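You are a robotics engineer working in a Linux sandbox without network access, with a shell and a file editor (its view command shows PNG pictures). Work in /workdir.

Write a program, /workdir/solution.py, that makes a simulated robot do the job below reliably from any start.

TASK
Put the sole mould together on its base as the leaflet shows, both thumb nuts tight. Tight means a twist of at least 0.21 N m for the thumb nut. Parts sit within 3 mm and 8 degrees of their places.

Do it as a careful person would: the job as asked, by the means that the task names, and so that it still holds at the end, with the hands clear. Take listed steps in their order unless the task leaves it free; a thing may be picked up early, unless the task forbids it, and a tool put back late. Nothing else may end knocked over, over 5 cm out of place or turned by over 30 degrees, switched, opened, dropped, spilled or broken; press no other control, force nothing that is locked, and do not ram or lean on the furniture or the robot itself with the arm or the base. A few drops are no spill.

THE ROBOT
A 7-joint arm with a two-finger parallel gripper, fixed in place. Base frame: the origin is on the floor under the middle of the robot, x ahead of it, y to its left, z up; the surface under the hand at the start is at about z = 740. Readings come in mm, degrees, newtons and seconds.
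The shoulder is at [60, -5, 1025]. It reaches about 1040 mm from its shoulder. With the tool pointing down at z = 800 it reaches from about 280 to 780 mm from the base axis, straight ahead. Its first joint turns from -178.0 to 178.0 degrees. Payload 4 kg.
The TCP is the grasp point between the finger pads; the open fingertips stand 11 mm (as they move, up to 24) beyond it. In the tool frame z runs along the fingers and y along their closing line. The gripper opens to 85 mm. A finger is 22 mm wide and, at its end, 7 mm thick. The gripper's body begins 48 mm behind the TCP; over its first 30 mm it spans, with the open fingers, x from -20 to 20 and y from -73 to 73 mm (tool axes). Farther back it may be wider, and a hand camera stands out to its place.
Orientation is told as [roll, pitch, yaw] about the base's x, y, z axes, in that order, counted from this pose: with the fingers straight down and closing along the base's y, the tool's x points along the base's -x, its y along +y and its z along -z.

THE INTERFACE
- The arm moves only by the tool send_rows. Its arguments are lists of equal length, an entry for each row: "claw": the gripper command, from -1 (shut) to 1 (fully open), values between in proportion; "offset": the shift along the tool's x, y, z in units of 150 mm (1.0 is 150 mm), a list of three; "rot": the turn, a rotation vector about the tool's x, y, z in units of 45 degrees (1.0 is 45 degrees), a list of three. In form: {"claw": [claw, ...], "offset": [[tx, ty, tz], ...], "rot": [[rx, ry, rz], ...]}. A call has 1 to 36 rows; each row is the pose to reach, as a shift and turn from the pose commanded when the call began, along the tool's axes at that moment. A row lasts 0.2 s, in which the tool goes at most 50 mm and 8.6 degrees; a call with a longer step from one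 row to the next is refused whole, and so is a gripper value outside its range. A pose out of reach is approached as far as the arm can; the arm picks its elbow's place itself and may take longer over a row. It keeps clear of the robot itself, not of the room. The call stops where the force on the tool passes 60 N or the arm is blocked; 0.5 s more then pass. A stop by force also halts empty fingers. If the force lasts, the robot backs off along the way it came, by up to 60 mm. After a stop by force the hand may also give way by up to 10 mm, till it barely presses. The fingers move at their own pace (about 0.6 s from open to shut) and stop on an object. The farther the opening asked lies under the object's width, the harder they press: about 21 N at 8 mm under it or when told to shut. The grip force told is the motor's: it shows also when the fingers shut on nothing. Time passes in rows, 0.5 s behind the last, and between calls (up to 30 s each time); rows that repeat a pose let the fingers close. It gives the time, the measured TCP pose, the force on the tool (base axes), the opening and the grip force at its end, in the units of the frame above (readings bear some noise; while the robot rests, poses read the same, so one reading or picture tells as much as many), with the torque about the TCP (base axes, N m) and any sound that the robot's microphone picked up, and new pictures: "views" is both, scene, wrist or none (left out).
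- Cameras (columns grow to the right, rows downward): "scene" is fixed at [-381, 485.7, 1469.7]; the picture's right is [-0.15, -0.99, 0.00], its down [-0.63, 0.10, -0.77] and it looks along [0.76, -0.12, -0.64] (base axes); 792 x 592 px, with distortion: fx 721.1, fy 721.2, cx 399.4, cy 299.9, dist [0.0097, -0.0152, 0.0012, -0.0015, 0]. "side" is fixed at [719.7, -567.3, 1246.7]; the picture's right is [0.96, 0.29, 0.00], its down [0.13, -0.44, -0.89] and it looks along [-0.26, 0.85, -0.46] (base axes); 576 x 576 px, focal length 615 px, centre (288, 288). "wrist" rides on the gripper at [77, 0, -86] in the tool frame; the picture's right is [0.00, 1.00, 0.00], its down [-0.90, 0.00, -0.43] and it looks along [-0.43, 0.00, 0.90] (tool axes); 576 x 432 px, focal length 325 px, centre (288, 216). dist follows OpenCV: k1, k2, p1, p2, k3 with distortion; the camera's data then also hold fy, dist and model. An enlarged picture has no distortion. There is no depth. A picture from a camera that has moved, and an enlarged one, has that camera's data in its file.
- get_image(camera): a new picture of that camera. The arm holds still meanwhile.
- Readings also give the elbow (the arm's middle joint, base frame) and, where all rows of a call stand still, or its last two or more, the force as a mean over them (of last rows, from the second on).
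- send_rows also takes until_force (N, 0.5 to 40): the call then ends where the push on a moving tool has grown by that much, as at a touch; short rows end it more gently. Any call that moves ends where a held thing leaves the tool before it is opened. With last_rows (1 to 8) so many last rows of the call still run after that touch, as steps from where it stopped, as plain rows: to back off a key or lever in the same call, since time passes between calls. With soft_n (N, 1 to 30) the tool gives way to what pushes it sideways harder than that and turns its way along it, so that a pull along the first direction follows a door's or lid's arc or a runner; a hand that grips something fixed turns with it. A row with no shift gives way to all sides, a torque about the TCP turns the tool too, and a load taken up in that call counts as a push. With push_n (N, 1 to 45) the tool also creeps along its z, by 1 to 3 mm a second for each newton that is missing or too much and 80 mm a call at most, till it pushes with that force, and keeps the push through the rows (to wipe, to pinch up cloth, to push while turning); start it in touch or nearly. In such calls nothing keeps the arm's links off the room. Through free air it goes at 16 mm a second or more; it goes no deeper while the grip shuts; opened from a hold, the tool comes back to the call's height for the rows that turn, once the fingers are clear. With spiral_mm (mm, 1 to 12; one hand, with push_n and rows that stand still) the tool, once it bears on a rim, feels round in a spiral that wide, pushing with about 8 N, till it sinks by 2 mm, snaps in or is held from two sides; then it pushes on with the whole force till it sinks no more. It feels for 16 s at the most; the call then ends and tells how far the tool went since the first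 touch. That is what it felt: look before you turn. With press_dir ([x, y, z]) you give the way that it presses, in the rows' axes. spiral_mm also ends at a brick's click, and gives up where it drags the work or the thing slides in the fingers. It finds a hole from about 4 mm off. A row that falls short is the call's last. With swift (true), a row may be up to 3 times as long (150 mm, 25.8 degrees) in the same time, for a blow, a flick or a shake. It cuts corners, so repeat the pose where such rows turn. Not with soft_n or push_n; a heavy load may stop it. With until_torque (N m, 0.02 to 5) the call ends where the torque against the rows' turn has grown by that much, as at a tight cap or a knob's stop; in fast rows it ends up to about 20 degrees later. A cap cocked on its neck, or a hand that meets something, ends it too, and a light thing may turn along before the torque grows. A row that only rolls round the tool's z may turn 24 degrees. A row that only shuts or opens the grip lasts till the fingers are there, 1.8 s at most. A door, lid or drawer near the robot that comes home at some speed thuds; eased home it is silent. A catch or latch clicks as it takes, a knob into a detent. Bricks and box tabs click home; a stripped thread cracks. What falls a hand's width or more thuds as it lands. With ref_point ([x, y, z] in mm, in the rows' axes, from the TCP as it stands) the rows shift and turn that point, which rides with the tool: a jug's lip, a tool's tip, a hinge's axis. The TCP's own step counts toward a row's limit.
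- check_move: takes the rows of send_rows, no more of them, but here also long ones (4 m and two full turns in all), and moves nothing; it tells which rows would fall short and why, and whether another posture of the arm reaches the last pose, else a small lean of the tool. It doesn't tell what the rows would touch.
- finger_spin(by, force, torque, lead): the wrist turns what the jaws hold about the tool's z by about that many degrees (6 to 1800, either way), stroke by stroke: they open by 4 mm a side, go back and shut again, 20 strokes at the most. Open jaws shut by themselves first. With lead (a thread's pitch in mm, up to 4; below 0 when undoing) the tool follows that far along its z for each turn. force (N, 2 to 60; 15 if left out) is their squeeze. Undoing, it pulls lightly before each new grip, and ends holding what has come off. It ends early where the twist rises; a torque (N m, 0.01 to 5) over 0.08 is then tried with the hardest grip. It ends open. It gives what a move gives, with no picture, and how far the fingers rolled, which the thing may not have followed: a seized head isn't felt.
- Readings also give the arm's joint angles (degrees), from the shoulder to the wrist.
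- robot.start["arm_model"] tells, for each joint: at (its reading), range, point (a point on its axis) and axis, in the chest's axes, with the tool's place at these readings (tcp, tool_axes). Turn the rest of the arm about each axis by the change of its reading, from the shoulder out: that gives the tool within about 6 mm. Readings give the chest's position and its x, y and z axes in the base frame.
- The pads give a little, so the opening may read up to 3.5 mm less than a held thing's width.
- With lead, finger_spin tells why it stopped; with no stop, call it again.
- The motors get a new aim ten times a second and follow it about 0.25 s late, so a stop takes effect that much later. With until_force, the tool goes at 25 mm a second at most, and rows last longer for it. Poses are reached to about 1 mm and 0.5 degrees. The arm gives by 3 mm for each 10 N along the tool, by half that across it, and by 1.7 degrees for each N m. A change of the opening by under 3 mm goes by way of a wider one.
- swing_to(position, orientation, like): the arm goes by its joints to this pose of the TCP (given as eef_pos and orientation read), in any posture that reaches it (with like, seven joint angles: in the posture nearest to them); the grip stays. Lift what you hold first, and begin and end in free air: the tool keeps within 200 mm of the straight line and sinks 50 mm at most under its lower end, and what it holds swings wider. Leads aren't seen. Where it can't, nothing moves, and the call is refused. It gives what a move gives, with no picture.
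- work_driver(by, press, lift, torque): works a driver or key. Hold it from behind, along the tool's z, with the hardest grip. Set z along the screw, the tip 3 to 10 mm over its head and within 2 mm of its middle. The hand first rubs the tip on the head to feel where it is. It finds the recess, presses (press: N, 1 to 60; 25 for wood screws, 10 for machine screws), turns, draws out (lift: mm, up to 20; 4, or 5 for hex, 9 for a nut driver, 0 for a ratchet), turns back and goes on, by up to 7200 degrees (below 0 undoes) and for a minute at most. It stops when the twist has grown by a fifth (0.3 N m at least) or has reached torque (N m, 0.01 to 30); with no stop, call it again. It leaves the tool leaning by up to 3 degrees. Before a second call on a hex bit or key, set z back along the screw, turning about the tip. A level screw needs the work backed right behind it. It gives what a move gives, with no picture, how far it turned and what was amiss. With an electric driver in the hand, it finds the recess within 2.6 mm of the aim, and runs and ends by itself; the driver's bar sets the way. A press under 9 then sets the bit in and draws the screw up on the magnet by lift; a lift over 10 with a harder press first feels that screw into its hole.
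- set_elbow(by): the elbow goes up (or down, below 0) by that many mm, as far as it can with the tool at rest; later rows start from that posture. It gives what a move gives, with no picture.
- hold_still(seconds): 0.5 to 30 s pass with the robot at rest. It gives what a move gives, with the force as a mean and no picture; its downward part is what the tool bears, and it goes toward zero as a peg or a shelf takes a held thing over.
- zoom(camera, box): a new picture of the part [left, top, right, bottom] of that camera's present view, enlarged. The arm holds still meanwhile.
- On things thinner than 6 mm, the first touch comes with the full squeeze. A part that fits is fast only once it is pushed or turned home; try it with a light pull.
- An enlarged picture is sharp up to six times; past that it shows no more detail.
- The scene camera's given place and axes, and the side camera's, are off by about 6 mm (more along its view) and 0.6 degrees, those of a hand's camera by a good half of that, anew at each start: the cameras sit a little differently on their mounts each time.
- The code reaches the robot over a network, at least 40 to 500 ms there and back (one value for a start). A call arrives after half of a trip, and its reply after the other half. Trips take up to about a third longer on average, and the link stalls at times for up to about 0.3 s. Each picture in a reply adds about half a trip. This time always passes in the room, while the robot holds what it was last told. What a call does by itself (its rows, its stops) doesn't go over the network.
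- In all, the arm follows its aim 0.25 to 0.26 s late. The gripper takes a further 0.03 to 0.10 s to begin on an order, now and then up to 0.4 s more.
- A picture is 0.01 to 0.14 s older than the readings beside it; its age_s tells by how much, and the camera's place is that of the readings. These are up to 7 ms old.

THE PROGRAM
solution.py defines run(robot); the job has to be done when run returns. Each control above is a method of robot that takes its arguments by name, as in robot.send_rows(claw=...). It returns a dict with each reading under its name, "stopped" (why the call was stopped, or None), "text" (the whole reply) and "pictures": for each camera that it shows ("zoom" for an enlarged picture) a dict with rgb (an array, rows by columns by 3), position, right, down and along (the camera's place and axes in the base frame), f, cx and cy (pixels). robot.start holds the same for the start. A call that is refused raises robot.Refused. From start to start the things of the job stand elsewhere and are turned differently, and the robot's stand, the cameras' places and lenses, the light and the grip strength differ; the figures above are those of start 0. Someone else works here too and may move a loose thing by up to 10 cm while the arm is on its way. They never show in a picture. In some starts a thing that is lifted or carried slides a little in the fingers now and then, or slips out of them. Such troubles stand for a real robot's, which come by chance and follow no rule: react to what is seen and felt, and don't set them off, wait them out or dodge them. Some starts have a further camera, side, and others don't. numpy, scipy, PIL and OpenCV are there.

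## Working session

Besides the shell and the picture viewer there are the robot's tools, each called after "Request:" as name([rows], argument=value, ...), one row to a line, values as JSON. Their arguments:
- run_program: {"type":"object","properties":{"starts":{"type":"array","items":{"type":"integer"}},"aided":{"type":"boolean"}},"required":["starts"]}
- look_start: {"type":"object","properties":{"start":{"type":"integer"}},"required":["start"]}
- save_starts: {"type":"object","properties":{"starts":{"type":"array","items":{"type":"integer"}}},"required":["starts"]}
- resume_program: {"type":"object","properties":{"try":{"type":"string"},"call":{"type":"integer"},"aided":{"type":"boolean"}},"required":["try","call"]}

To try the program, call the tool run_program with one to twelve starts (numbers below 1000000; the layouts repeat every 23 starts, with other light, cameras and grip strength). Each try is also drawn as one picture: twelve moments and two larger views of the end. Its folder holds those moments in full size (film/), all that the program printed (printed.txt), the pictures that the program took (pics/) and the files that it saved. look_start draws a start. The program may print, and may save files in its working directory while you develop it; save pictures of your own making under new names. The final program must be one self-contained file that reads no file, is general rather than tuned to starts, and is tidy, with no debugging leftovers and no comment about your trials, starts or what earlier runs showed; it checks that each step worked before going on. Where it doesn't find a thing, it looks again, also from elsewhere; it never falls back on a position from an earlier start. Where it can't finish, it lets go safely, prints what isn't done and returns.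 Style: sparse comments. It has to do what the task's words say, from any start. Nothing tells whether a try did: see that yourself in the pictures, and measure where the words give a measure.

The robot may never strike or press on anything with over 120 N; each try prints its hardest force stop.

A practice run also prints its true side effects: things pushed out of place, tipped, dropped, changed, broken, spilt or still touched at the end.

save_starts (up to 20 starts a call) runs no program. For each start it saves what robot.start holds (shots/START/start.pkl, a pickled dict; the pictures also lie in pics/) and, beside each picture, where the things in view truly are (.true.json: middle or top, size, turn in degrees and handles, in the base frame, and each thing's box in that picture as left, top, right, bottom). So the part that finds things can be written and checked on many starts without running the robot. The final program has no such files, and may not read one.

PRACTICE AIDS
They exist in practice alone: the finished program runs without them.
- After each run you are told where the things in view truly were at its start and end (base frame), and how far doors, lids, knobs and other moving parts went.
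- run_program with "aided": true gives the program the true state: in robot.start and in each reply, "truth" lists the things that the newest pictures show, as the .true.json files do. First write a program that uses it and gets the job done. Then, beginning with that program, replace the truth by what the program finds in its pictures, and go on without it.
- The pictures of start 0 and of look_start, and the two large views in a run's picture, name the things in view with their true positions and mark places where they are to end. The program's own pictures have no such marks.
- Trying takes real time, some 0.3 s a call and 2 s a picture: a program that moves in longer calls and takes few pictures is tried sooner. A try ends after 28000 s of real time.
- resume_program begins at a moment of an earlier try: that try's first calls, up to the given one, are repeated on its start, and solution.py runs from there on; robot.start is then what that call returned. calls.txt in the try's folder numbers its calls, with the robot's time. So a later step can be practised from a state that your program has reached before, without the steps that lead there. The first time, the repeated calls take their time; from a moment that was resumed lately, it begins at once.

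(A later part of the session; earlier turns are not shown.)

Request:
run_program(starts=[115,116,117,118,119,120,121,122,123,124,125,126])

```text
start 115: the program ran to its end; ended at 4765 s after 1723 calls; force stops 0; side effects: none; picture: runs/039_start115/film.png
truly, at the start (base frame, mm): mould base middle [472.0, 315.0, 776.0], turned -42.0 degrees; heel insert middle [589.0, 480.0, 746.0], turned -133.0 degrees; waist insert middle [208.0, 365.0, 746.0], turned -139.0 degrees; ball insert middle [471.0, 513.0, 746.0], turned -175.0 degrees; toe insert middle [609.0, -53.0, 746.0], turned 49.0 degrees; heel core middle [345.0, 234.0, 744.0], turned 76.0 degrees; size plug middle [114.0, 651.0, 750.0], turned -97.0 degrees; guide pin middle [655.0, 107.0, 769.0], turned -56.0 degrees; guide pin middle [683.0, 66.0, 769.0], turned -56.0 degrees; guide pin middle [711.0, 24.0, 769.0], turned -56.0 degrees; guide pin middle [739.0, -17.0, 769.0], turned -56.0 degrees; side frame middle [231.0, 495.0, 752.0], turned 112.0 degrees; side frame middle [364.0, 679.0, 752.0], turned -80.0 degrees; mould lid middle [780.0, 207.0, 752.0], turned 150.0 degrees; sprue bush middle [493.0, 132.0, 753.0], turned 55.0 degrees; washer middle [627.0, 58.0, 769.0], turned -56.0 degrees
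truly, at the end (base frame, mm): mould base middle [472.0, 315.0, 776.0], turned -42.0 degrees; heel insert middle [430.0, 350.0, 766.0], turned -42.0 degrees; waist insert middle [459.0, 322.0, 766.0], turned -42.0 degrees; ball insert middle [489.0, 300.0, 766.0], turned -42.0 degrees; toe insert middle [517.0, 277.0, 766.0], turned -42.0 degrees; heel core middle [431.0, 349.0, 776.0], turned -43.0 degrees; size plug middle [460.0, 323.0, 770.0], turned -141.0 degrees; guide pin middle [393.0, 337.0, 770.0], turned -23.0 degrees; guide pin middle [442.0, 391.0, 770.0], turned -8.0 degrees; guide pin middle [503.0, 239.0, 770.0], turned -23.0 degrees; guide pin middle [552.0, 291.0, 770.0], turned -7.0 degrees; side frame middle [456.0, 296.0, 772.0], turned -42.0 degrees; side frame middle [490.0, 332.0, 772.0], turned -42.0 degrees; mould lid middle [473.0, 314.0, 796.0], turned 138.0 degrees; sprue bush middle [473.0, 314.0, 806.0], turned 154.0 degrees; washer middle [396.0, 384.0, 794.0], turned -124.0 degrees
73 Trying again: the part slipped out of the fingers.
154 Trying again: the fingers missed the toe insert.
210 Trying again: the part slipped out of the fingers.
224 Trying again: the heel core is hemmed in.
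347 Trying again: the blue side frame has slid in the fingers.
418 Trying again: the sprue bush is not where it was.
506 Trying again: the part slipped out of the fingers.
526 Trying again: the part slipped out of the fingers.
564 Trying again: the fingers missed the washer.
699 Trying again: the fingers missed the washer.
838 Trying again: the fingers missed the washer.
1011 Trying again: no grip takes the washer to its seat.
1155 Trying again: no grip takes the washer to its seat.
1182 Trying again: the fingers missed the washer.
1359 Trying again: no grip takes the washer to its seat.
1403 Trying again: the fingers missed the washer.
1576 Trying again: no grip takes the washer to its seat.
1721 Trying again: no grip takes the washer to its seat.
1721 Giving up: a step has failed time and again.
1723 Not done: putting in the washer, putting in the thumb nut, tightening the thumb nuts.
1723 end 5827

start 116: the program ran to its end; ended at 1145 s after 557 calls; force stops 0; side effects: none; picture: runs/039_start116/film.png
truly, at the start (base frame, mm): mould base middle [483.0, 538.0, 776.0], turned -23.0 degrees; heel insert middle [332.0, 474.0, 746.0], turned 4.0 degrees; waist insert middle [527.0, 142.0, 746.0], turned -80.0 degrees; ball insert middle [403.0, 379.0, 746.0], turned -109.0 degrees; toe insert middle [297.0, 384.0, 746.0], turned 132.0 degrees; heel core middle [190.0, 494.0, 744.0], turned -69.0 degrees; size plug middle [236.0, 443.0, 750.0], turned 62.0 degrees; guide pin middle [559.0, 312.0, 769.0], turned -47.0 degrees; guide pin middle [593.0, 275.0, 769.0], turned -47.0 degrees; guide pin middle [627.0, 238.0, 769.0], turned -47.0 degrees; guide pin middle [661.0, 202.0, 769.0], turned -47.0 degrees; side frame middle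 [205.0, 652.0, 752.0], turned -48.0 degrees; side frame middle [297.0, 775.0, 752.0], turned 168.0 degrees; mould lid middle [773.0, 328.0, 752.0], turned -136.0 degrees; sprue bush middle [419.0, 240.0, 753.0], turned 129.0 degrees; washer middle [539.0, 259.0, 769.0], turned -47.0 degrees
truly, at the end (base frame, mm): mould base middle [483.0, 538.0, 776.0], turned -23.0 degrees; heel insert middle [432.0, 557.0, 766.0], turned -23.0 degrees; waist insert middle [468.0, 541.0, 766.0], turned -23.0 degrees; ball insert middle [503.0, 530.0, 766.0], turned -22.0 degrees; toe insert middle [537.0, 518.0, 766.0], turned -23.0 degrees; heel core middle [433.0, 557.0, 776.0], turned 157.0 degrees; size plug middle [469.0, 541.0, 770.0], turned 40.0 degrees; guide pin middle [401.0, 533.0, 770.0], turned -8.0 degrees; guide pin middle [429.0, 600.0, 771.0], turned -129.0 degrees; guide pin middle [538.0, 477.0, 771.0], turned -32.0 degrees; guide pin middle [565.0, 543.0, 771.0], turned 5.0 degrees; side frame middle [474.0, 516.0, 772.0], turned -22.0 degrees; side frame middle [493.0, 561.0, 772.0], turned -23.0 degrees; mould lid middle [483.0, 539.0, 796.0], turned 157.0 degrees; sprue bush middle [482.0, 539.0, 806.0], turned 31.0 degrees; washer middle [579.0, 498.0, 794.0], turned 72.0 degrees
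208 Trying again: the part slipped out of the fingers.
285 Trying again: the part slipped out of the fingers.
374 Trying again: the part slipped out of the fingers.
445 Trying again: the part slipped out of the fingers.
557 Not done: tightening the thumb nuts.
557 end 1546

start 117: the program ran to its end; ended at 1049 s after 518 calls; force stops 0; side effects: none; picture: runs/039_start117/film.png
truly, at the start (base frame, mm): mould base middle [409.0, 524.0, 776.0], turned 135.0 degrees; heel insert middle [432.0, 82.0, 746.0], turned -95.0 degrees; waist insert middle [559.0, 268.0, 746.0], turned 145.0 degrees; ball insert middle [268.0, 386.0, 746.0], turned -150.0 degrees; toe insert middle [591.0, 88.0, 746.0], turned -6.0 degrees; heel core middle [199.0, 291.0, 744.0], turned 41.0 degrees; size plug middle [306.0, 663.0, 750.0], turned -29.0 degrees; guide pin middle [444.0, 277.0, 769.0], turned -45.0 degrees; guide pin middle [479.0, 241.0, 769.0], turned -45.0 degrees; guide pin middle [515.0, 206.0, 769.0], turned -45.0 degrees; guide pin middle [550.0, 170.0, 769.0], turned -45.0 degrees; side frame middle [99.0, 516.0, 752.0], turned -161.0 degrees; side frame middle [203.0, 719.0, 752.0], turned -129.0 degrees; mould lid middle [694.0, 278.0, 752.0], turned -46.0 degrees; sprue bush middle [645.0, 124.0, 753.0], turned 113.0 degrees; washer middle [426.0, 224.0, 769.0], turned -45.0 degrees
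truly, at the end (base frame, mm): mould base middle [409.0, 524.0, 776.0], turned 135.0 degrees; heel insert middle [449.0, 487.0, 766.0], turned 135.0 degrees; waist insert middle [422.0, 516.0, 766.0], turned 135.0 degrees; ball insert middle [393.0, 540.0, 766.0], turned 134.0 degrees; toe insert middle [367.0, 564.0, 766.0], turned 135.0 degrees; heel core middle [448.0, 488.0, 776.0], turned 135.0 degrees; size plug middle [421.0, 516.0, 770.0], turned 0.0 degrees; guide pin middle [486.0, 498.0, 771.0], turned 60.0 degrees; guide pin middle [436.0, 447.0, 771.0], turned 75.0 degrees; guide pin middle [382.0, 602.0, 771.0], turned -150.0 degrees; guide pin middle [331.0, 552.0, 771.0], turned 90.0 degrees; side frame middle [426.0, 542.0, 772.0], turned 135.0 degrees; side frame middle [392.0, 507.0, 772.0], turned 135.0 degrees; mould lid middle [410.0, 525.0, 796.0], turned -45.0 degrees; sprue bush middle [410.0, 525.0, 806.0], turned -112.0 degrees; washer middle [335.0, 598.0, 794.0], turned 69.0 degrees
57 Trying again: the fingers missed the heel insert.
98 Trying again: the part slipped out of the fingers.
167 Trying again: the part slipped out of the fingers.
292 Trying again: the part slipped out of the fingers.
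393 Trying again: the part slipped out of the fingers.
518 Not done: tightening the thumb nuts.
518 end 1473

start 118: the program ran to its end; ended at 1658 s after 778 calls; force stops 0; side effects: none; picture: runs/039_start118/film.png
truly, at the start (base frame, mm): mould base middle [391.0, 539.0, 776.0], turned 128.0 degrees; heel insert middle [32.0, 567.0, 746.0], turned 92.0 degrees; waist insert middle [491.0, 289.0, 746.0], turned -70.0 degrees; ball insert middle [355.0, 353.0, 746.0], turned 118.0 degrees; toe insert middle [203.0, 555.0, 746.0], turned -165.0 degrees; heel core middle [344.0, 727.0, 744.0], turned -140.0 degrees; size plug middle [274.0, 751.0, 750.0], turned 56.0 degrees; guide pin middle [554.0, 238.0, 769.0], turned -42.0 degrees; guide pin middle [591.0, 205.0, 769.0], turned -42.0 degrees; guide pin middle [629.0, 171.0, 769.0], turned -42.0 degrees; guide pin middle [666.0, 138.0, 769.0], turned -42.0 degrees; side frame middle [191.0, 438.0, 752.0], turned -55.0 degrees; side frame middle [132.0, 686.0, 752.0], turned 54.0 degrees; mould lid middle [739.0, 318.0, 752.0], turned -111.0 degrees; sprue bush middle [429.0, 249.0, 753.0], turned -153.0 degrees; washer middle [539.0, 184.0, 769.0], turned -42.0 degrees
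truly, at the end (base frame, mm): mould base middle [391.0, 539.0, 776.0], turned 128.0 degrees; heel insert middle [425.0, 497.0, 766.0], turned 127.0 degrees; waist insert middle [402.0, 530.0, 766.0], turned 127.0 degrees; ball insert middle [377.0, 557.0, 766.0], turned 127.0 degrees; toe insert middle [354.0, 584.0, 766.0], turned 128.0 degrees; heel core middle [426.0, 498.0, 776.0], turned -52.0 degrees; size plug middle [402.0, 530.0, 770.0], turned 18.0 degrees; guide pin middle [464.0, 503.0, 770.0], turned 71.0 degrees; guide pin middle [408.0, 459.0, 770.0], turned -97.0 degrees; guide pin middle [374.0, 620.0, 770.0], turned -169.0 degrees; guide pin middle [317.0, 576.0, 770.0], turned 144.0 degrees; side frame middle [410.0, 555.0, 772.0], turned 128.0 degrees; side frame middle [371.0, 523.0, 772.0], turned 128.0 degrees; mould lid middle [391.0, 540.0, 796.0], turned -52.0 degrees; sprue bush middle [391.0, 540.0, 806.0], turned 13.0 degrees; washer middle [455.0, 457.0, 794.0], turned -27.0 degrees
168 Trying again: the part slipped out of the fingers.
189 Trying again: the fingers met something beside the guide pin.
210 Trying again: the fingers met something beside the guide pin.
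231 Trying again: the fingers met something beside the guide pin.
252 Trying again: the fingers met something beside the guide pin.
347 Trying again: the part slipped out of the fingers.
379 Trying again: the guide pin is not in its seat.
436 Trying again: the blue side frame has slid in the fingers.
532 Trying again: the part slipped out of the fingers.
584 Trying again: the part slipped out of the fingers.
694 Trying again: the part slipped out of the fingers.
778 Not done: tightening the thumb nuts.
778 end 2031

start 119: the program ran to its end; ended at 1168 s after 571 calls; force stops 0; side effects: none; picture: runs/039_start119/film.png
truly, at the start (base frame, mm): mould base middle [228.0, -487.0, 776.0], turned -137.0 degrees; heel insert middle [318.0, -131.0, 746.0], turned 94.0 degrees; waist insert middle [48.0, -427.0, 746.0], turned -116.0 degrees; ball insert middle [349.0, -343.0, 746.0], turned 172.0 degrees; toe insert middle [-10.0, -511.0, 746.0], turned -104.0 degrees; heel core middle [292.0, -249.0, 744.0], turned 10.0 degrees; size plug middle [102.0, -298.0, 750.0], turned -96.0 degrees; guide pin middle [80.0, -628.0, 769.0], turned -136.0 degrees; guide pin middle [44.0, -663.0, 769.0], turned -136.0 degrees; guide pin middle [8.0, -698.0, 769.0], turned -136.0 degrees; guide pin middle [-28.0, -733.0, 769.0], turned -136.0 degrees; side frame middle [473.0, -252.0, 752.0], turned -111.0 degrees; side frame middle [597.0, -372.0, 752.0], turned -48.0 degrees; mould lid middle [124.0, -835.0, 752.0], turned 155.0 degrees; sprue bush middle [81.0, -492.0, 753.0], turned 122.0 degrees; washer middle [27.0, -609.0, 769.0], turned -136.0 degrees
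truly, at the end (base frame, mm): mould base middle [228.0, -487.0, 776.0], turned -137.0 degrees; heel insert middle [266.0, -448.0, 766.0], turned -137.0 degrees; waist insert middle [236.0, -474.0, 766.0], turned -137.0 degrees; ball insert middle [212.0, -502.0, 766.0], turned -137.0 degrees; toe insert middle [187.0, -528.0, 766.0], turned -137.0 degrees; heel core middle [265.0, -448.0, 776.0], turned -137.0 degrees; size plug middle [237.0, -475.0, 770.0], turned 88.0 degrees; guide pin middle [257.0, -409.0, 771.0], turned -103.0 degrees; guide pin middle [306.0, -462.0, 771.0], turned 148.0 degrees; guide pin middle [149.0, -511.0, 770.0], turned 111.0 degrees; guide pin middle [199.0, -564.0, 771.0], turned 148.0 degrees; side frame middle [211.0, -468.0, 772.0], turned -137.0 degrees; side frame middle [244.0, -505.0, 772.0], turned -137.0 degrees; mould lid middle [229.0, -486.0, 796.0], turned -137.0 degrees; sprue bush middle [229.0, -487.0, 806.0], turned -60.0 degrees; washer middle [303.0, -415.0, 794.0], turned 121.0 degrees
125 Trying again: the part slipped out of the fingers.
142 Trying again: the heel core is not where it was.
158 Trying again: the heel core is not where it was.
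174 Trying again: the heel core is not where it was.
247 Trying again: the part slipped out of the fingers.
291 Trying again: the part slipped out of the fingers.
409 Trying again: the part slipped out of the fingers.
525 Trying again: the thumb nut is not where it was.
571 Not done: tightening the thumb nuts.
571 end 1633

start 120: the program ran to its end; ended at 1139 s after 583 calls; force stops 0; side effects: none; picture: runs/039_start120/film.png
truly, at the start (base frame, mm): mould base middle [554.0, 235.0, 776.0], turned -27.0 degrees; heel insert middle [387.0, 183.0, 746.0], turned 66.0 degrees; waist insert middle [543.0, -27.0, 746.0], turned 77.0 degrees; ball insert middle [153.0, 477.0, 746.0], turned -170.0 degrees; toe insert middle [491.0, 448.0, 746.0], turned -74.0 degrees; heel core middle [236.0, 368.0, 744.0], turned -59.0 degrees; size plug middle [442.0, 169.0, 750.0], turned -120.0 degrees; guide pin middle [668.0, 39.0, 769.0], turned -45.0 degrees; guide pin middle [704.0, 3.0, 769.0], turned -45.0 degrees; guide pin middle [739.0, -32.0, 769.0], turned -45.0 degrees; guide pin middle [774.0, -67.0, 769.0], turned -45.0 degrees; side frame middle [279.0, 405.0, 752.0], turned -45.0 degrees; side frame middle [448.0, 568.0, 752.0], turned 68.0 degrees; mould lid middle [896.0, 92.0, 752.0], turned -115.0 degrees; sprue bush middle [762.0, -211.0, 753.0], turned 81.0 degrees; washer middle [651.0, -14.0, 769.0], turned -45.0 degrees
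truly, at the end (base frame, mm): mould base middle [553.0, 229.0, 776.0], turned -24.0 degrees; heel insert middle [502.0, 249.0, 766.0], turned -24.0 degrees; waist insert middle [538.0, 232.0, 766.0], turned -24.0 degrees; ball insert middle [573.0, 220.0, 766.0], turned -25.0 degrees; toe insert middle [606.0, 207.0, 766.0], turned -24.0 degrees; heel core middle [503.0, 249.0, 776.0], turned -24.0 degrees; size plug middle [539.0, 233.0, 770.0], turned -114.0 degrees; guide pin middle [470.0, 226.0, 771.0], turned -9.0 degrees; guide pin middle [500.0, 292.0, 771.0], turned -9.0 degrees; guide pin middle [605.0, 166.0, 771.0], turned -9.0 degrees; guide pin middle [634.0, 232.0, 771.0], turned -114.0 degrees; side frame middle [543.0, 206.0, 772.0], turned -24.0 degrees; side frame middle [563.0, 251.0, 772.0], turned -24.0 degrees; mould lid middle [552.0, 230.0, 796.0], turned -24.0 degrees; sprue bush middle [551.0, 229.0, 806.0], turned 162.0 degrees; washer middle [458.0, 271.0, 794.0], turned -136.0 degrees
68 Trying again: the part slipped out of the fingers.
120 Trying again: the part slipped out of the fingers.
300 Trying again: the part slipped out of the fingers.
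536 Trying again: the part slipped out of the fingers.
583 Not done: tightening the thumb nuts.
583 end 1684

start 121: the program ran to its end; ended at 1193 s after 570 calls; force stops 0; side effects: none; picture: runs/039_start121/film.png
truly, at the start (base frame, mm): mould base middle [455.0, 477.0, 776.0], turned 127.0 degrees; heel insert middle [183.0, 431.0, 746.0], turned 74.0 degrees; waist insert middle [629.0, 491.0, 746.0], turned 34.0 degrees; ball insert middle [356.0, 641.0, 746.0], turned -21.0 degrees; toe insert middle [327.0, 336.0, 746.0], turned -154.0 degrees; heel core middle [381.0, 375.0, 744.0], turned -79.0 degrees; size plug middle [193.0, 589.0, 750.0], turned 47.0 degrees; guide pin middle [555.0, 322.0, 769.0], turned -44.0 degrees; guide pin middle [591.0, 287.0, 769.0], turned -44.0 degrees; guide pin middle [627.0, 252.0, 769.0], turned -44.0 degrees; guide pin middle [663.0, 217.0, 769.0], turned -44.0 degrees; side frame middle [215.0, 658.0, 752.0], turned -52.0 degrees; side frame middle [217.0, 842.0, 752.0], turned 99.0 degrees; mould lid middle [764.0, 341.0, 752.0], turned -54.0 degrees; sprue bush middle [456.0, 208.0, 753.0], turned -79.0 degrees; washer middle [538.0, 269.0, 769.0], turned -44.0 degrees
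truly, at the end (base frame, mm): mould base middle [455.0, 477.0, 776.0], turned 127.0 degrees; heel insert middle [490.0, 435.0, 766.0], turned 127.0 degrees; waist insert middle [467.0, 467.0, 766.0], turned 127.0 degrees; ball insert middle [442.0, 494.0, 766.0], turned 127.0 degrees; toe insert middle [418.0, 521.0, 766.0], turned 128.0 degrees; heel core middle [489.0, 436.0, 776.0], turned 127.0 degrees; size plug middle [466.0, 466.0, 770.0], turned 105.0 degrees; guide pin middle [529.0, 440.0, 770.0], turned 70.0 degrees; guide pin middle [471.0, 396.0, 770.0], turned 69.0 degrees; guide pin middle [439.0, 558.0, 770.0], turned -171.0 degrees; guide pin middle [382.0, 514.0, 770.0], turned 82.0 degrees; side frame middle [474.0, 493.0, 772.0], turned 128.0 degrees; side frame middle [436.0, 462.0, 772.0], turned 127.0 degrees; mould lid middle [454.0, 477.0, 796.0], turned -52.0 degrees; sprue bush middle [454.0, 477.0, 806.0], turned 33.0 degrees; washer middle [392.0, 559.0, 794.0], turned 46.0 degrees
39 Trying again: the part slipped out of the fingers.
58 Trying again: the fingers missed the waist insert.
77 Trying again: the fingers missed the waist insert.
137 Trying again: the part slipped out of the fingers.
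210 Trying again: the part slipped out of the fingers.
249 Trying again: the fingers missed the size plug.
440 Trying again: the part slipped out of the fingers.
473 Trying again: the washer is hemmed in.
570 Not done: tightening the thumb nuts.
570 end 1591

start 122: the program ran to its end; ended at 1012 s after 516 calls; force stops 0; side effects: none; picture: runs/039_start122/film.png
truly, at the start (base frame, mm): mould base middle [364.0, 501.0, 776.0], turned 0.0 degrees; heel insert middle [239.0, 350.0, 746.0], turned 121.0 degrees; waist insert middle [343.0, 387.0, 746.0], turned 27.0 degrees; ball insert middle [350.0, 629.0, 746.0], turned 116.0 degrees; toe insert middle [453.0, 346.0, 746.0], turned -31.0 degrees; heel core middle [272.0, 406.0, 744.0], turned -179.0 degrees; size plug middle [133.0, 420.0, 750.0], turned -154.0 degrees; guide pin middle [557.0, 433.0, 769.0], turned -9.0 degrees; guide pin middle [607.0, 425.0, 769.0], turned -9.0 degrees; guide pin middle [656.0, 417.0, 769.0], turned -9.0 degrees; guide pin middle [706.0, 409.0, 769.0], turned -9.0 degrees; side frame middle [-44.0, 387.0, 752.0], turned -170.0 degrees; side frame middle [19.0, 649.0, 752.0], turned -35.0 degrees; mould lid middle [673.0, 599.0, 752.0], turned -32.0 degrees; sprue bush middle [726.0, 295.0, 753.0], turned 117.0 degrees; washer middle [574.0, 380.0, 769.0], turned -9.0 degrees
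truly, at the end (base frame, mm): mould base middle [364.0, 501.0, 776.0], turned 0.0 degrees; heel insert middle [309.0, 499.0, 766.0], turned 0.0 degrees; waist insert middle [349.0, 498.0, 766.0], turned 0.0 degrees; ball insert middle [386.0, 502.0, 766.0], turned 0.0 degrees; toe insert middle [422.0, 503.0, 766.0], turned 0.0 degrees; heel core middle [310.0, 499.0, 776.0], turned 180.0 degrees; size plug middle [349.0, 499.0, 770.0], turned 176.0 degrees; guide pin middle [290.0, 465.0, 771.0], turned 5.0 degrees; guide pin middle [290.0, 537.0, 771.0], turned -35.0 degrees; guide pin middle [438.0, 466.0, 770.0], turned -104.0 degrees; guide pin middle [438.0, 538.0, 770.0], turned -71.0 degrees; side frame middle [364.0, 477.0, 772.0], turned 0.0 degrees; side frame middle [364.0, 526.0, 772.0], turned 0.0 degrees; mould lid middle [364.0, 502.0, 796.0], turned 0.0 degrees; sprue bush middle [364.0, 502.0, 806.0], turned 176.0 degrees; washer middle [261.0, 501.0, 794.0], turned -97.0 degrees
174 Trying again: the part slipped out of the fingers.
219 Trying again: the part slipped out of the fingers.
309 Trying again: the part slipped out of the fingers.
398 Trying again: the part slipped out of the fingers.
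516 Not done: tightening the thumb nuts.
516 end 1421

start 123: the program ran to its end; ended at 1057 s after 553 calls; force stops 0; side effects: none; picture: runs/039_start123/film.png
truly, at the start (base frame, mm): mould base middle [495.0, 427.0, 776.0], turned -22.0 degrees; heel insert middle [540.0, 168.0, 746.0], turned -64.0 degrees; waist insert middle [478.0, 204.0, 746.0], turned 130.0 degrees; ball insert middle [258.0, 457.0, 746.0], turned -128.0 degrees; toe insert middle [391.0, 282.0, 746.0], turned -113.0 degrees; heel core middle [283.0, 652.0, 744.0], turned -48.0 degrees; size plug middle [275.0, 704.0, 750.0], turned -12.0 degrees; guide pin middle [647.0, 260.0, 769.0], turned -42.0 degrees; guide pin middle [684.0, 227.0, 769.0], turned -42.0 degrees; guide pin middle [721.0, 193.0, 769.0], turned -42.0 degrees; guide pin middle [758.0, 159.0, 769.0], turned -42.0 degrees; side frame middle [334.0, 577.0, 752.0], turned -125.0 degrees; side frame middle [344.0, 792.0, 752.0], turned 95.0 degrees; mould lid middle [830.0, 294.0, 752.0], turned -66.0 degrees; sprue bush middle [698.0, -22.0, 753.0], turned -116.0 degrees; washer middle [632.0, 207.0, 769.0], turned -42.0 degrees
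truly, at the end (base frame, mm): mould base middle [495.0, 427.0, 776.0], turned -22.0 degrees; heel insert middle [443.0, 446.0, 766.0], turned -23.0 degrees; waist insert middle [480.0, 429.0, 766.0], turned -22.0 degrees; ball insert middle [515.0, 419.0, 766.0], turned -22.0 degrees; toe insert middle [549.0, 406.0, 766.0], turned -23.0 degrees; heel core middle [445.0, 446.0, 776.0], turned 158.0 degrees; size plug middle [481.0, 430.0, 770.0], turned -139.0 degrees; guide pin middle [413.0, 421.0, 771.0], turned -19.0 degrees; guide pin middle [441.0, 488.0, 771.0], turned -68.0 degrees; guide pin middle [550.0, 365.0, 771.0], turned 10.0 degrees; guide pin middle [577.0, 432.0, 771.0], turned -67.0 degrees; side frame middle [486.0, 404.0, 772.0], turned -22.0 degrees; side frame middle [504.0, 449.0, 772.0], turned -23.0 degrees; mould lid middle [497.0, 427.0, 796.0], turned -22.0 degrees; sprue bush middle [497.0, 426.0, 806.0], turned -78.0 degrees; washer middle [399.0, 466.0, 794.0], turned -118.0 degrees
112 Trying again: the part slipped out of the fingers.
206 Trying again: the part slipped out of the fingers.
354 Trying again: the part slipped out of the fingers.
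445 Trying again: the part slipped out of the fingers.
553 Not done: tightening the thumb nuts.
553 end 1529

start 124: the program ran to its end; ended at 1379 s after 609 calls; force stops 0; side effects: none; picture: runs/039_start124/film.png
truly, at the start (base frame, mm): mould base middle [477.0, 393.0, 776.0], turned -133.0 degrees; heel insert middle [470.0, 150.0, 746.0], turned 165.0 degrees; waist insert middle [391.0, 47.0, 746.0], turned 113.0 degrees; ball insert middle [318.0, 438.0, 746.0], turned -154.0 degrees; toe insert middle [171.0, 356.0, 746.0], turned -149.0 degrees; heel core middle [344.0, 512.0, 744.0], turned 142.0 degrees; size plug middle [352.0, 111.0, 750.0], turned -95.0 degrees; guide pin middle [602.0, 113.0, 769.0], turned -53.0 degrees; guide pin middle [632.0, 73.0, 769.0], turned -53.0 degrees; guide pin middle [661.0, 33.0, 769.0], turned -53.0 degrees; guide pin middle [691.0, -7.0, 769.0], turned -53.0 degrees; side frame middle [134.0, 569.0, 752.0], turned 119.0 degrees; side frame middle [395.0, 680.0, 752.0], turned -149.0 degrees; mould lid middle [694.0, 244.0, 752.0], turned 158.0 degrees; sprue bush middle [546.0, -54.0, 753.0], turned 59.0 degrees; washer middle [577.0, 63.0, 769.0], turned -53.0 degrees
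truly, at the end (base frame, mm): mould base middle [477.0, 393.0, 776.0], turned -133.0 degrees; heel insert middle [513.0, 434.0, 766.0], turned -133.0 degrees; waist insert middle [485.0, 406.0, 766.0], turned -133.0 degrees; ball insert middle [462.0, 376.0, 766.0], turned -134.0 degrees; toe insert middle [439.0, 349.0, 766.0], turned -133.0 degrees; heel core middle [512.0, 433.0, 776.0], turned 47.0 degrees; size plug middle [486.0, 405.0, 770.0], turned -61.0 degrees; guide pin middle [502.0, 471.0, 770.0], turned -116.0 degrees; guide pin middle [554.0, 422.0, 770.0], turned -173.0 degrees; guide pin middle [400.0, 364.0, 771.0], turned -172.0 degrees; guide pin middle [452.0, 314.0, 770.0], turned -173.0 degrees; side frame middle [460.0, 410.0, 772.0], turned -133.0 degrees; side frame middle [495.0, 377.0, 772.0], turned -133.0 degrees; mould lid middle [478.0, 393.0, 796.0], turned -134.0 degrees; sprue bush middle [478.0, 393.0, 806.0], turned 106.0 degrees; washer middle [549.0, 468.0, 794.0], turned 84.0 degrees
41 Trying again: the part slipped out of the fingers.
181 Trying again: the part slipped out of the fingers.
311 Trying again: the part slipped out of the fingers.
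533 Trying again: the part slipped out of the fingers.
607 Giving up: the thumb nut was not found.
609 Not done: putting in the thumb nut, tightening the thumb nuts.
609 end 1816

start 125: the program ran to its end; ended at 1176 s after 532 calls; force stops 0; side effects: none; picture: runs/039_start125/film.png
truly, at the start (base frame, mm): mould base middle [495.0, 361.0, 776.0], turned -46.0 degrees; heel insert middle [387.0, 540.0, 746.0], turned -133.0 degrees; waist insert middle [511.0, 95.0, 746.0], turned 94.0 degrees; ball insert middle [421.0, 225.0, 746.0], turned -79.0 degrees; toe insert middle [473.0, 634.0, 746.0], turned -124.0 degrees; heel core middle [446.0, 143.0, 744.0], turned 142.0 degrees; size plug middle [408.0, 312.0, 750.0], turned 43.0 degrees; guide pin middle [665.0, 170.0, 769.0], turned -47.0 degrees; guide pin middle [699.0, 133.0, 769.0], turned -47.0 degrees; guide pin middle [732.0, 96.0, 769.0], turned -47.0 degrees; guide pin middle [766.0, 59.0, 769.0], turned -47.0 degrees; side frame middle [220.0, 573.0, 752.0], turned -25.0 degrees; side frame middle [146.0, 494.0, 752.0], turned 141.0 degrees; mould lid middle [783.0, 216.0, 752.0], turned -46.0 degrees; sprue bush middle [552.0, 161.0, 753.0], turned -101.0 degrees; washer middle [645.0, 117.0, 769.0], turned -47.0 degrees
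truly, at the end (base frame, mm): mould base middle [495.0, 361.0, 776.0], turned -46.0 degrees; heel insert middle [456.0, 400.0, 766.0], turned -45.0 degrees; waist insert middle [483.0, 370.0, 766.0], turned -46.0 degrees; ball insert middle [511.0, 345.0, 766.0], turned -46.0 degrees; toe insert middle [537.0, 321.0, 766.0], turned -46.0 degrees; heel core middle [457.0, 399.0, 776.0], turned -46.0 degrees; size plug middle [484.0, 371.0, 770.0], turned 41.0 degrees; guide pin middle [419.0, 390.0, 771.0], turned -18.0 degrees; guide pin middle [471.0, 440.0, 771.0], turned -19.0 degrees; guide pin middle [521.0, 283.0, 771.0], turned -18.0 degrees; guide pin middle [573.0, 333.0, 770.0], turned -93.0 degrees; side frame middle [478.0, 344.0, 772.0], turned -46.0 degrees; side frame middle [513.0, 378.0, 772.0], turned -47.0 degrees; mould lid middle [497.0, 362.0, 796.0], turned -46.0 degrees; sprue bush middle [497.0, 362.0, 806.0], turned 33.0 degrees; washer middle [424.0, 437.0, 794.0], turned 32.0 degrees
55 Trying again: the part slipped out of the fingers.
111 Trying again: the part slipped out of the fingers.
185 Trying again: the part slipped out of the fingers.
199 Trying again: the heel core is hemmed in.
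393 Trying again: the part slipped out of the fingers.
532 Not done: tightening the thumb nuts.
532 end 1709

start 126: the program ran to its end; ended at 1427 s after 666 calls; force stops 0; side effects: none; picture: runs/039_start126/film.png
truly, at the start (base frame, mm): mould base middle [508.0, 402.0, 776.0], turned -135.0 degrees; heel insert middle [306.0, 393.0, 746.0], turned -56.0 degrees; waist insert middle [529.0, 46.0, 746.0], turned 58.0 degrees; ball insert middle [321.0, 273.0, 746.0], turned 173.0 degrees; toe insert middle [603.0, 311.0, 746.0], turned 20.0 degrees; heel core middle [457.0, 599.0, 744.0], turned -72.0 degrees; size plug middle [417.0, 456.0, 750.0], turned -133.0 degrees; guide pin middle [521.0, 240.0, 769.0], turned -38.0 degrees; guide pin middle [560.0, 209.0, 769.0], turned -38.0 degrees; guide pin middle [600.0, 179.0, 769.0], turned -38.0 degrees; guide pin middle [639.0, 148.0, 769.0], turned -38.0 degrees; side frame middle [270.0, 567.0, 752.0], turned 141.0 degrees; side frame middle [344.0, 614.0, 752.0], turned -43.0 degrees; mould lid middle [771.0, 212.0, 752.0], turned -68.0 degrees; sprue bush middle [459.0, 143.0, 753.0], turned 170.0 degrees; washer middle [510.0, 185.0, 769.0], turned -38.0 degrees
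truly, at the end (base frame, mm): mould base middle [508.0, 402.0, 776.0], turned -135.0 degrees; heel insert middle [546.0, 442.0, 766.0], turned -136.0 degrees; waist insert middle [516.0, 415.0, 766.0], turned -135.0 degrees; ball insert middle [493.0, 387.0, 766.0], turned -136.0 degrees; toe insert middle [469.0, 360.0, 766.0], turned -135.0 degrees; heel core middle [546.0, 442.0, 776.0], turned -136.0 degrees; size plug middle [517.0, 414.0, 770.0], turned -94.0 degrees; guide pin middle [586.0, 428.0, 770.0], turned -122.0 degrees; guide pin middle [536.0, 480.0, 770.0], turned 60.0 degrees; guide pin middle [431.0, 376.0, 770.0], turned 180.0 degrees; guide pin middle [481.0, 325.0, 770.0], turned -174.0 degrees; side frame middle [492.0, 419.0, 772.0], turned -135.0 degrees; side frame middle [525.0, 386.0, 772.0], turned -135.0 degrees; mould lid middle [509.0, 402.0, 796.0], turned -135.0 degrees; sprue bush middle [509.0, 403.0, 806.0], turned -145.0 degrees; washer middle [582.0, 476.0, 794.0], turned -53.0 degrees
132 Trying again: the part slipped out of the fingers.
245 Trying again: the part slipped out of the fingers.
342 Trying again: the part slipped out of the fingers.
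446 Trying again: the part slipped out of the fingers.
465 Trying again: the part slipped out of the fingers.
557 Trying again: the part slipped out of the fingers.
666 Not done: tightening the thumb nuts.
666 end 1848
```

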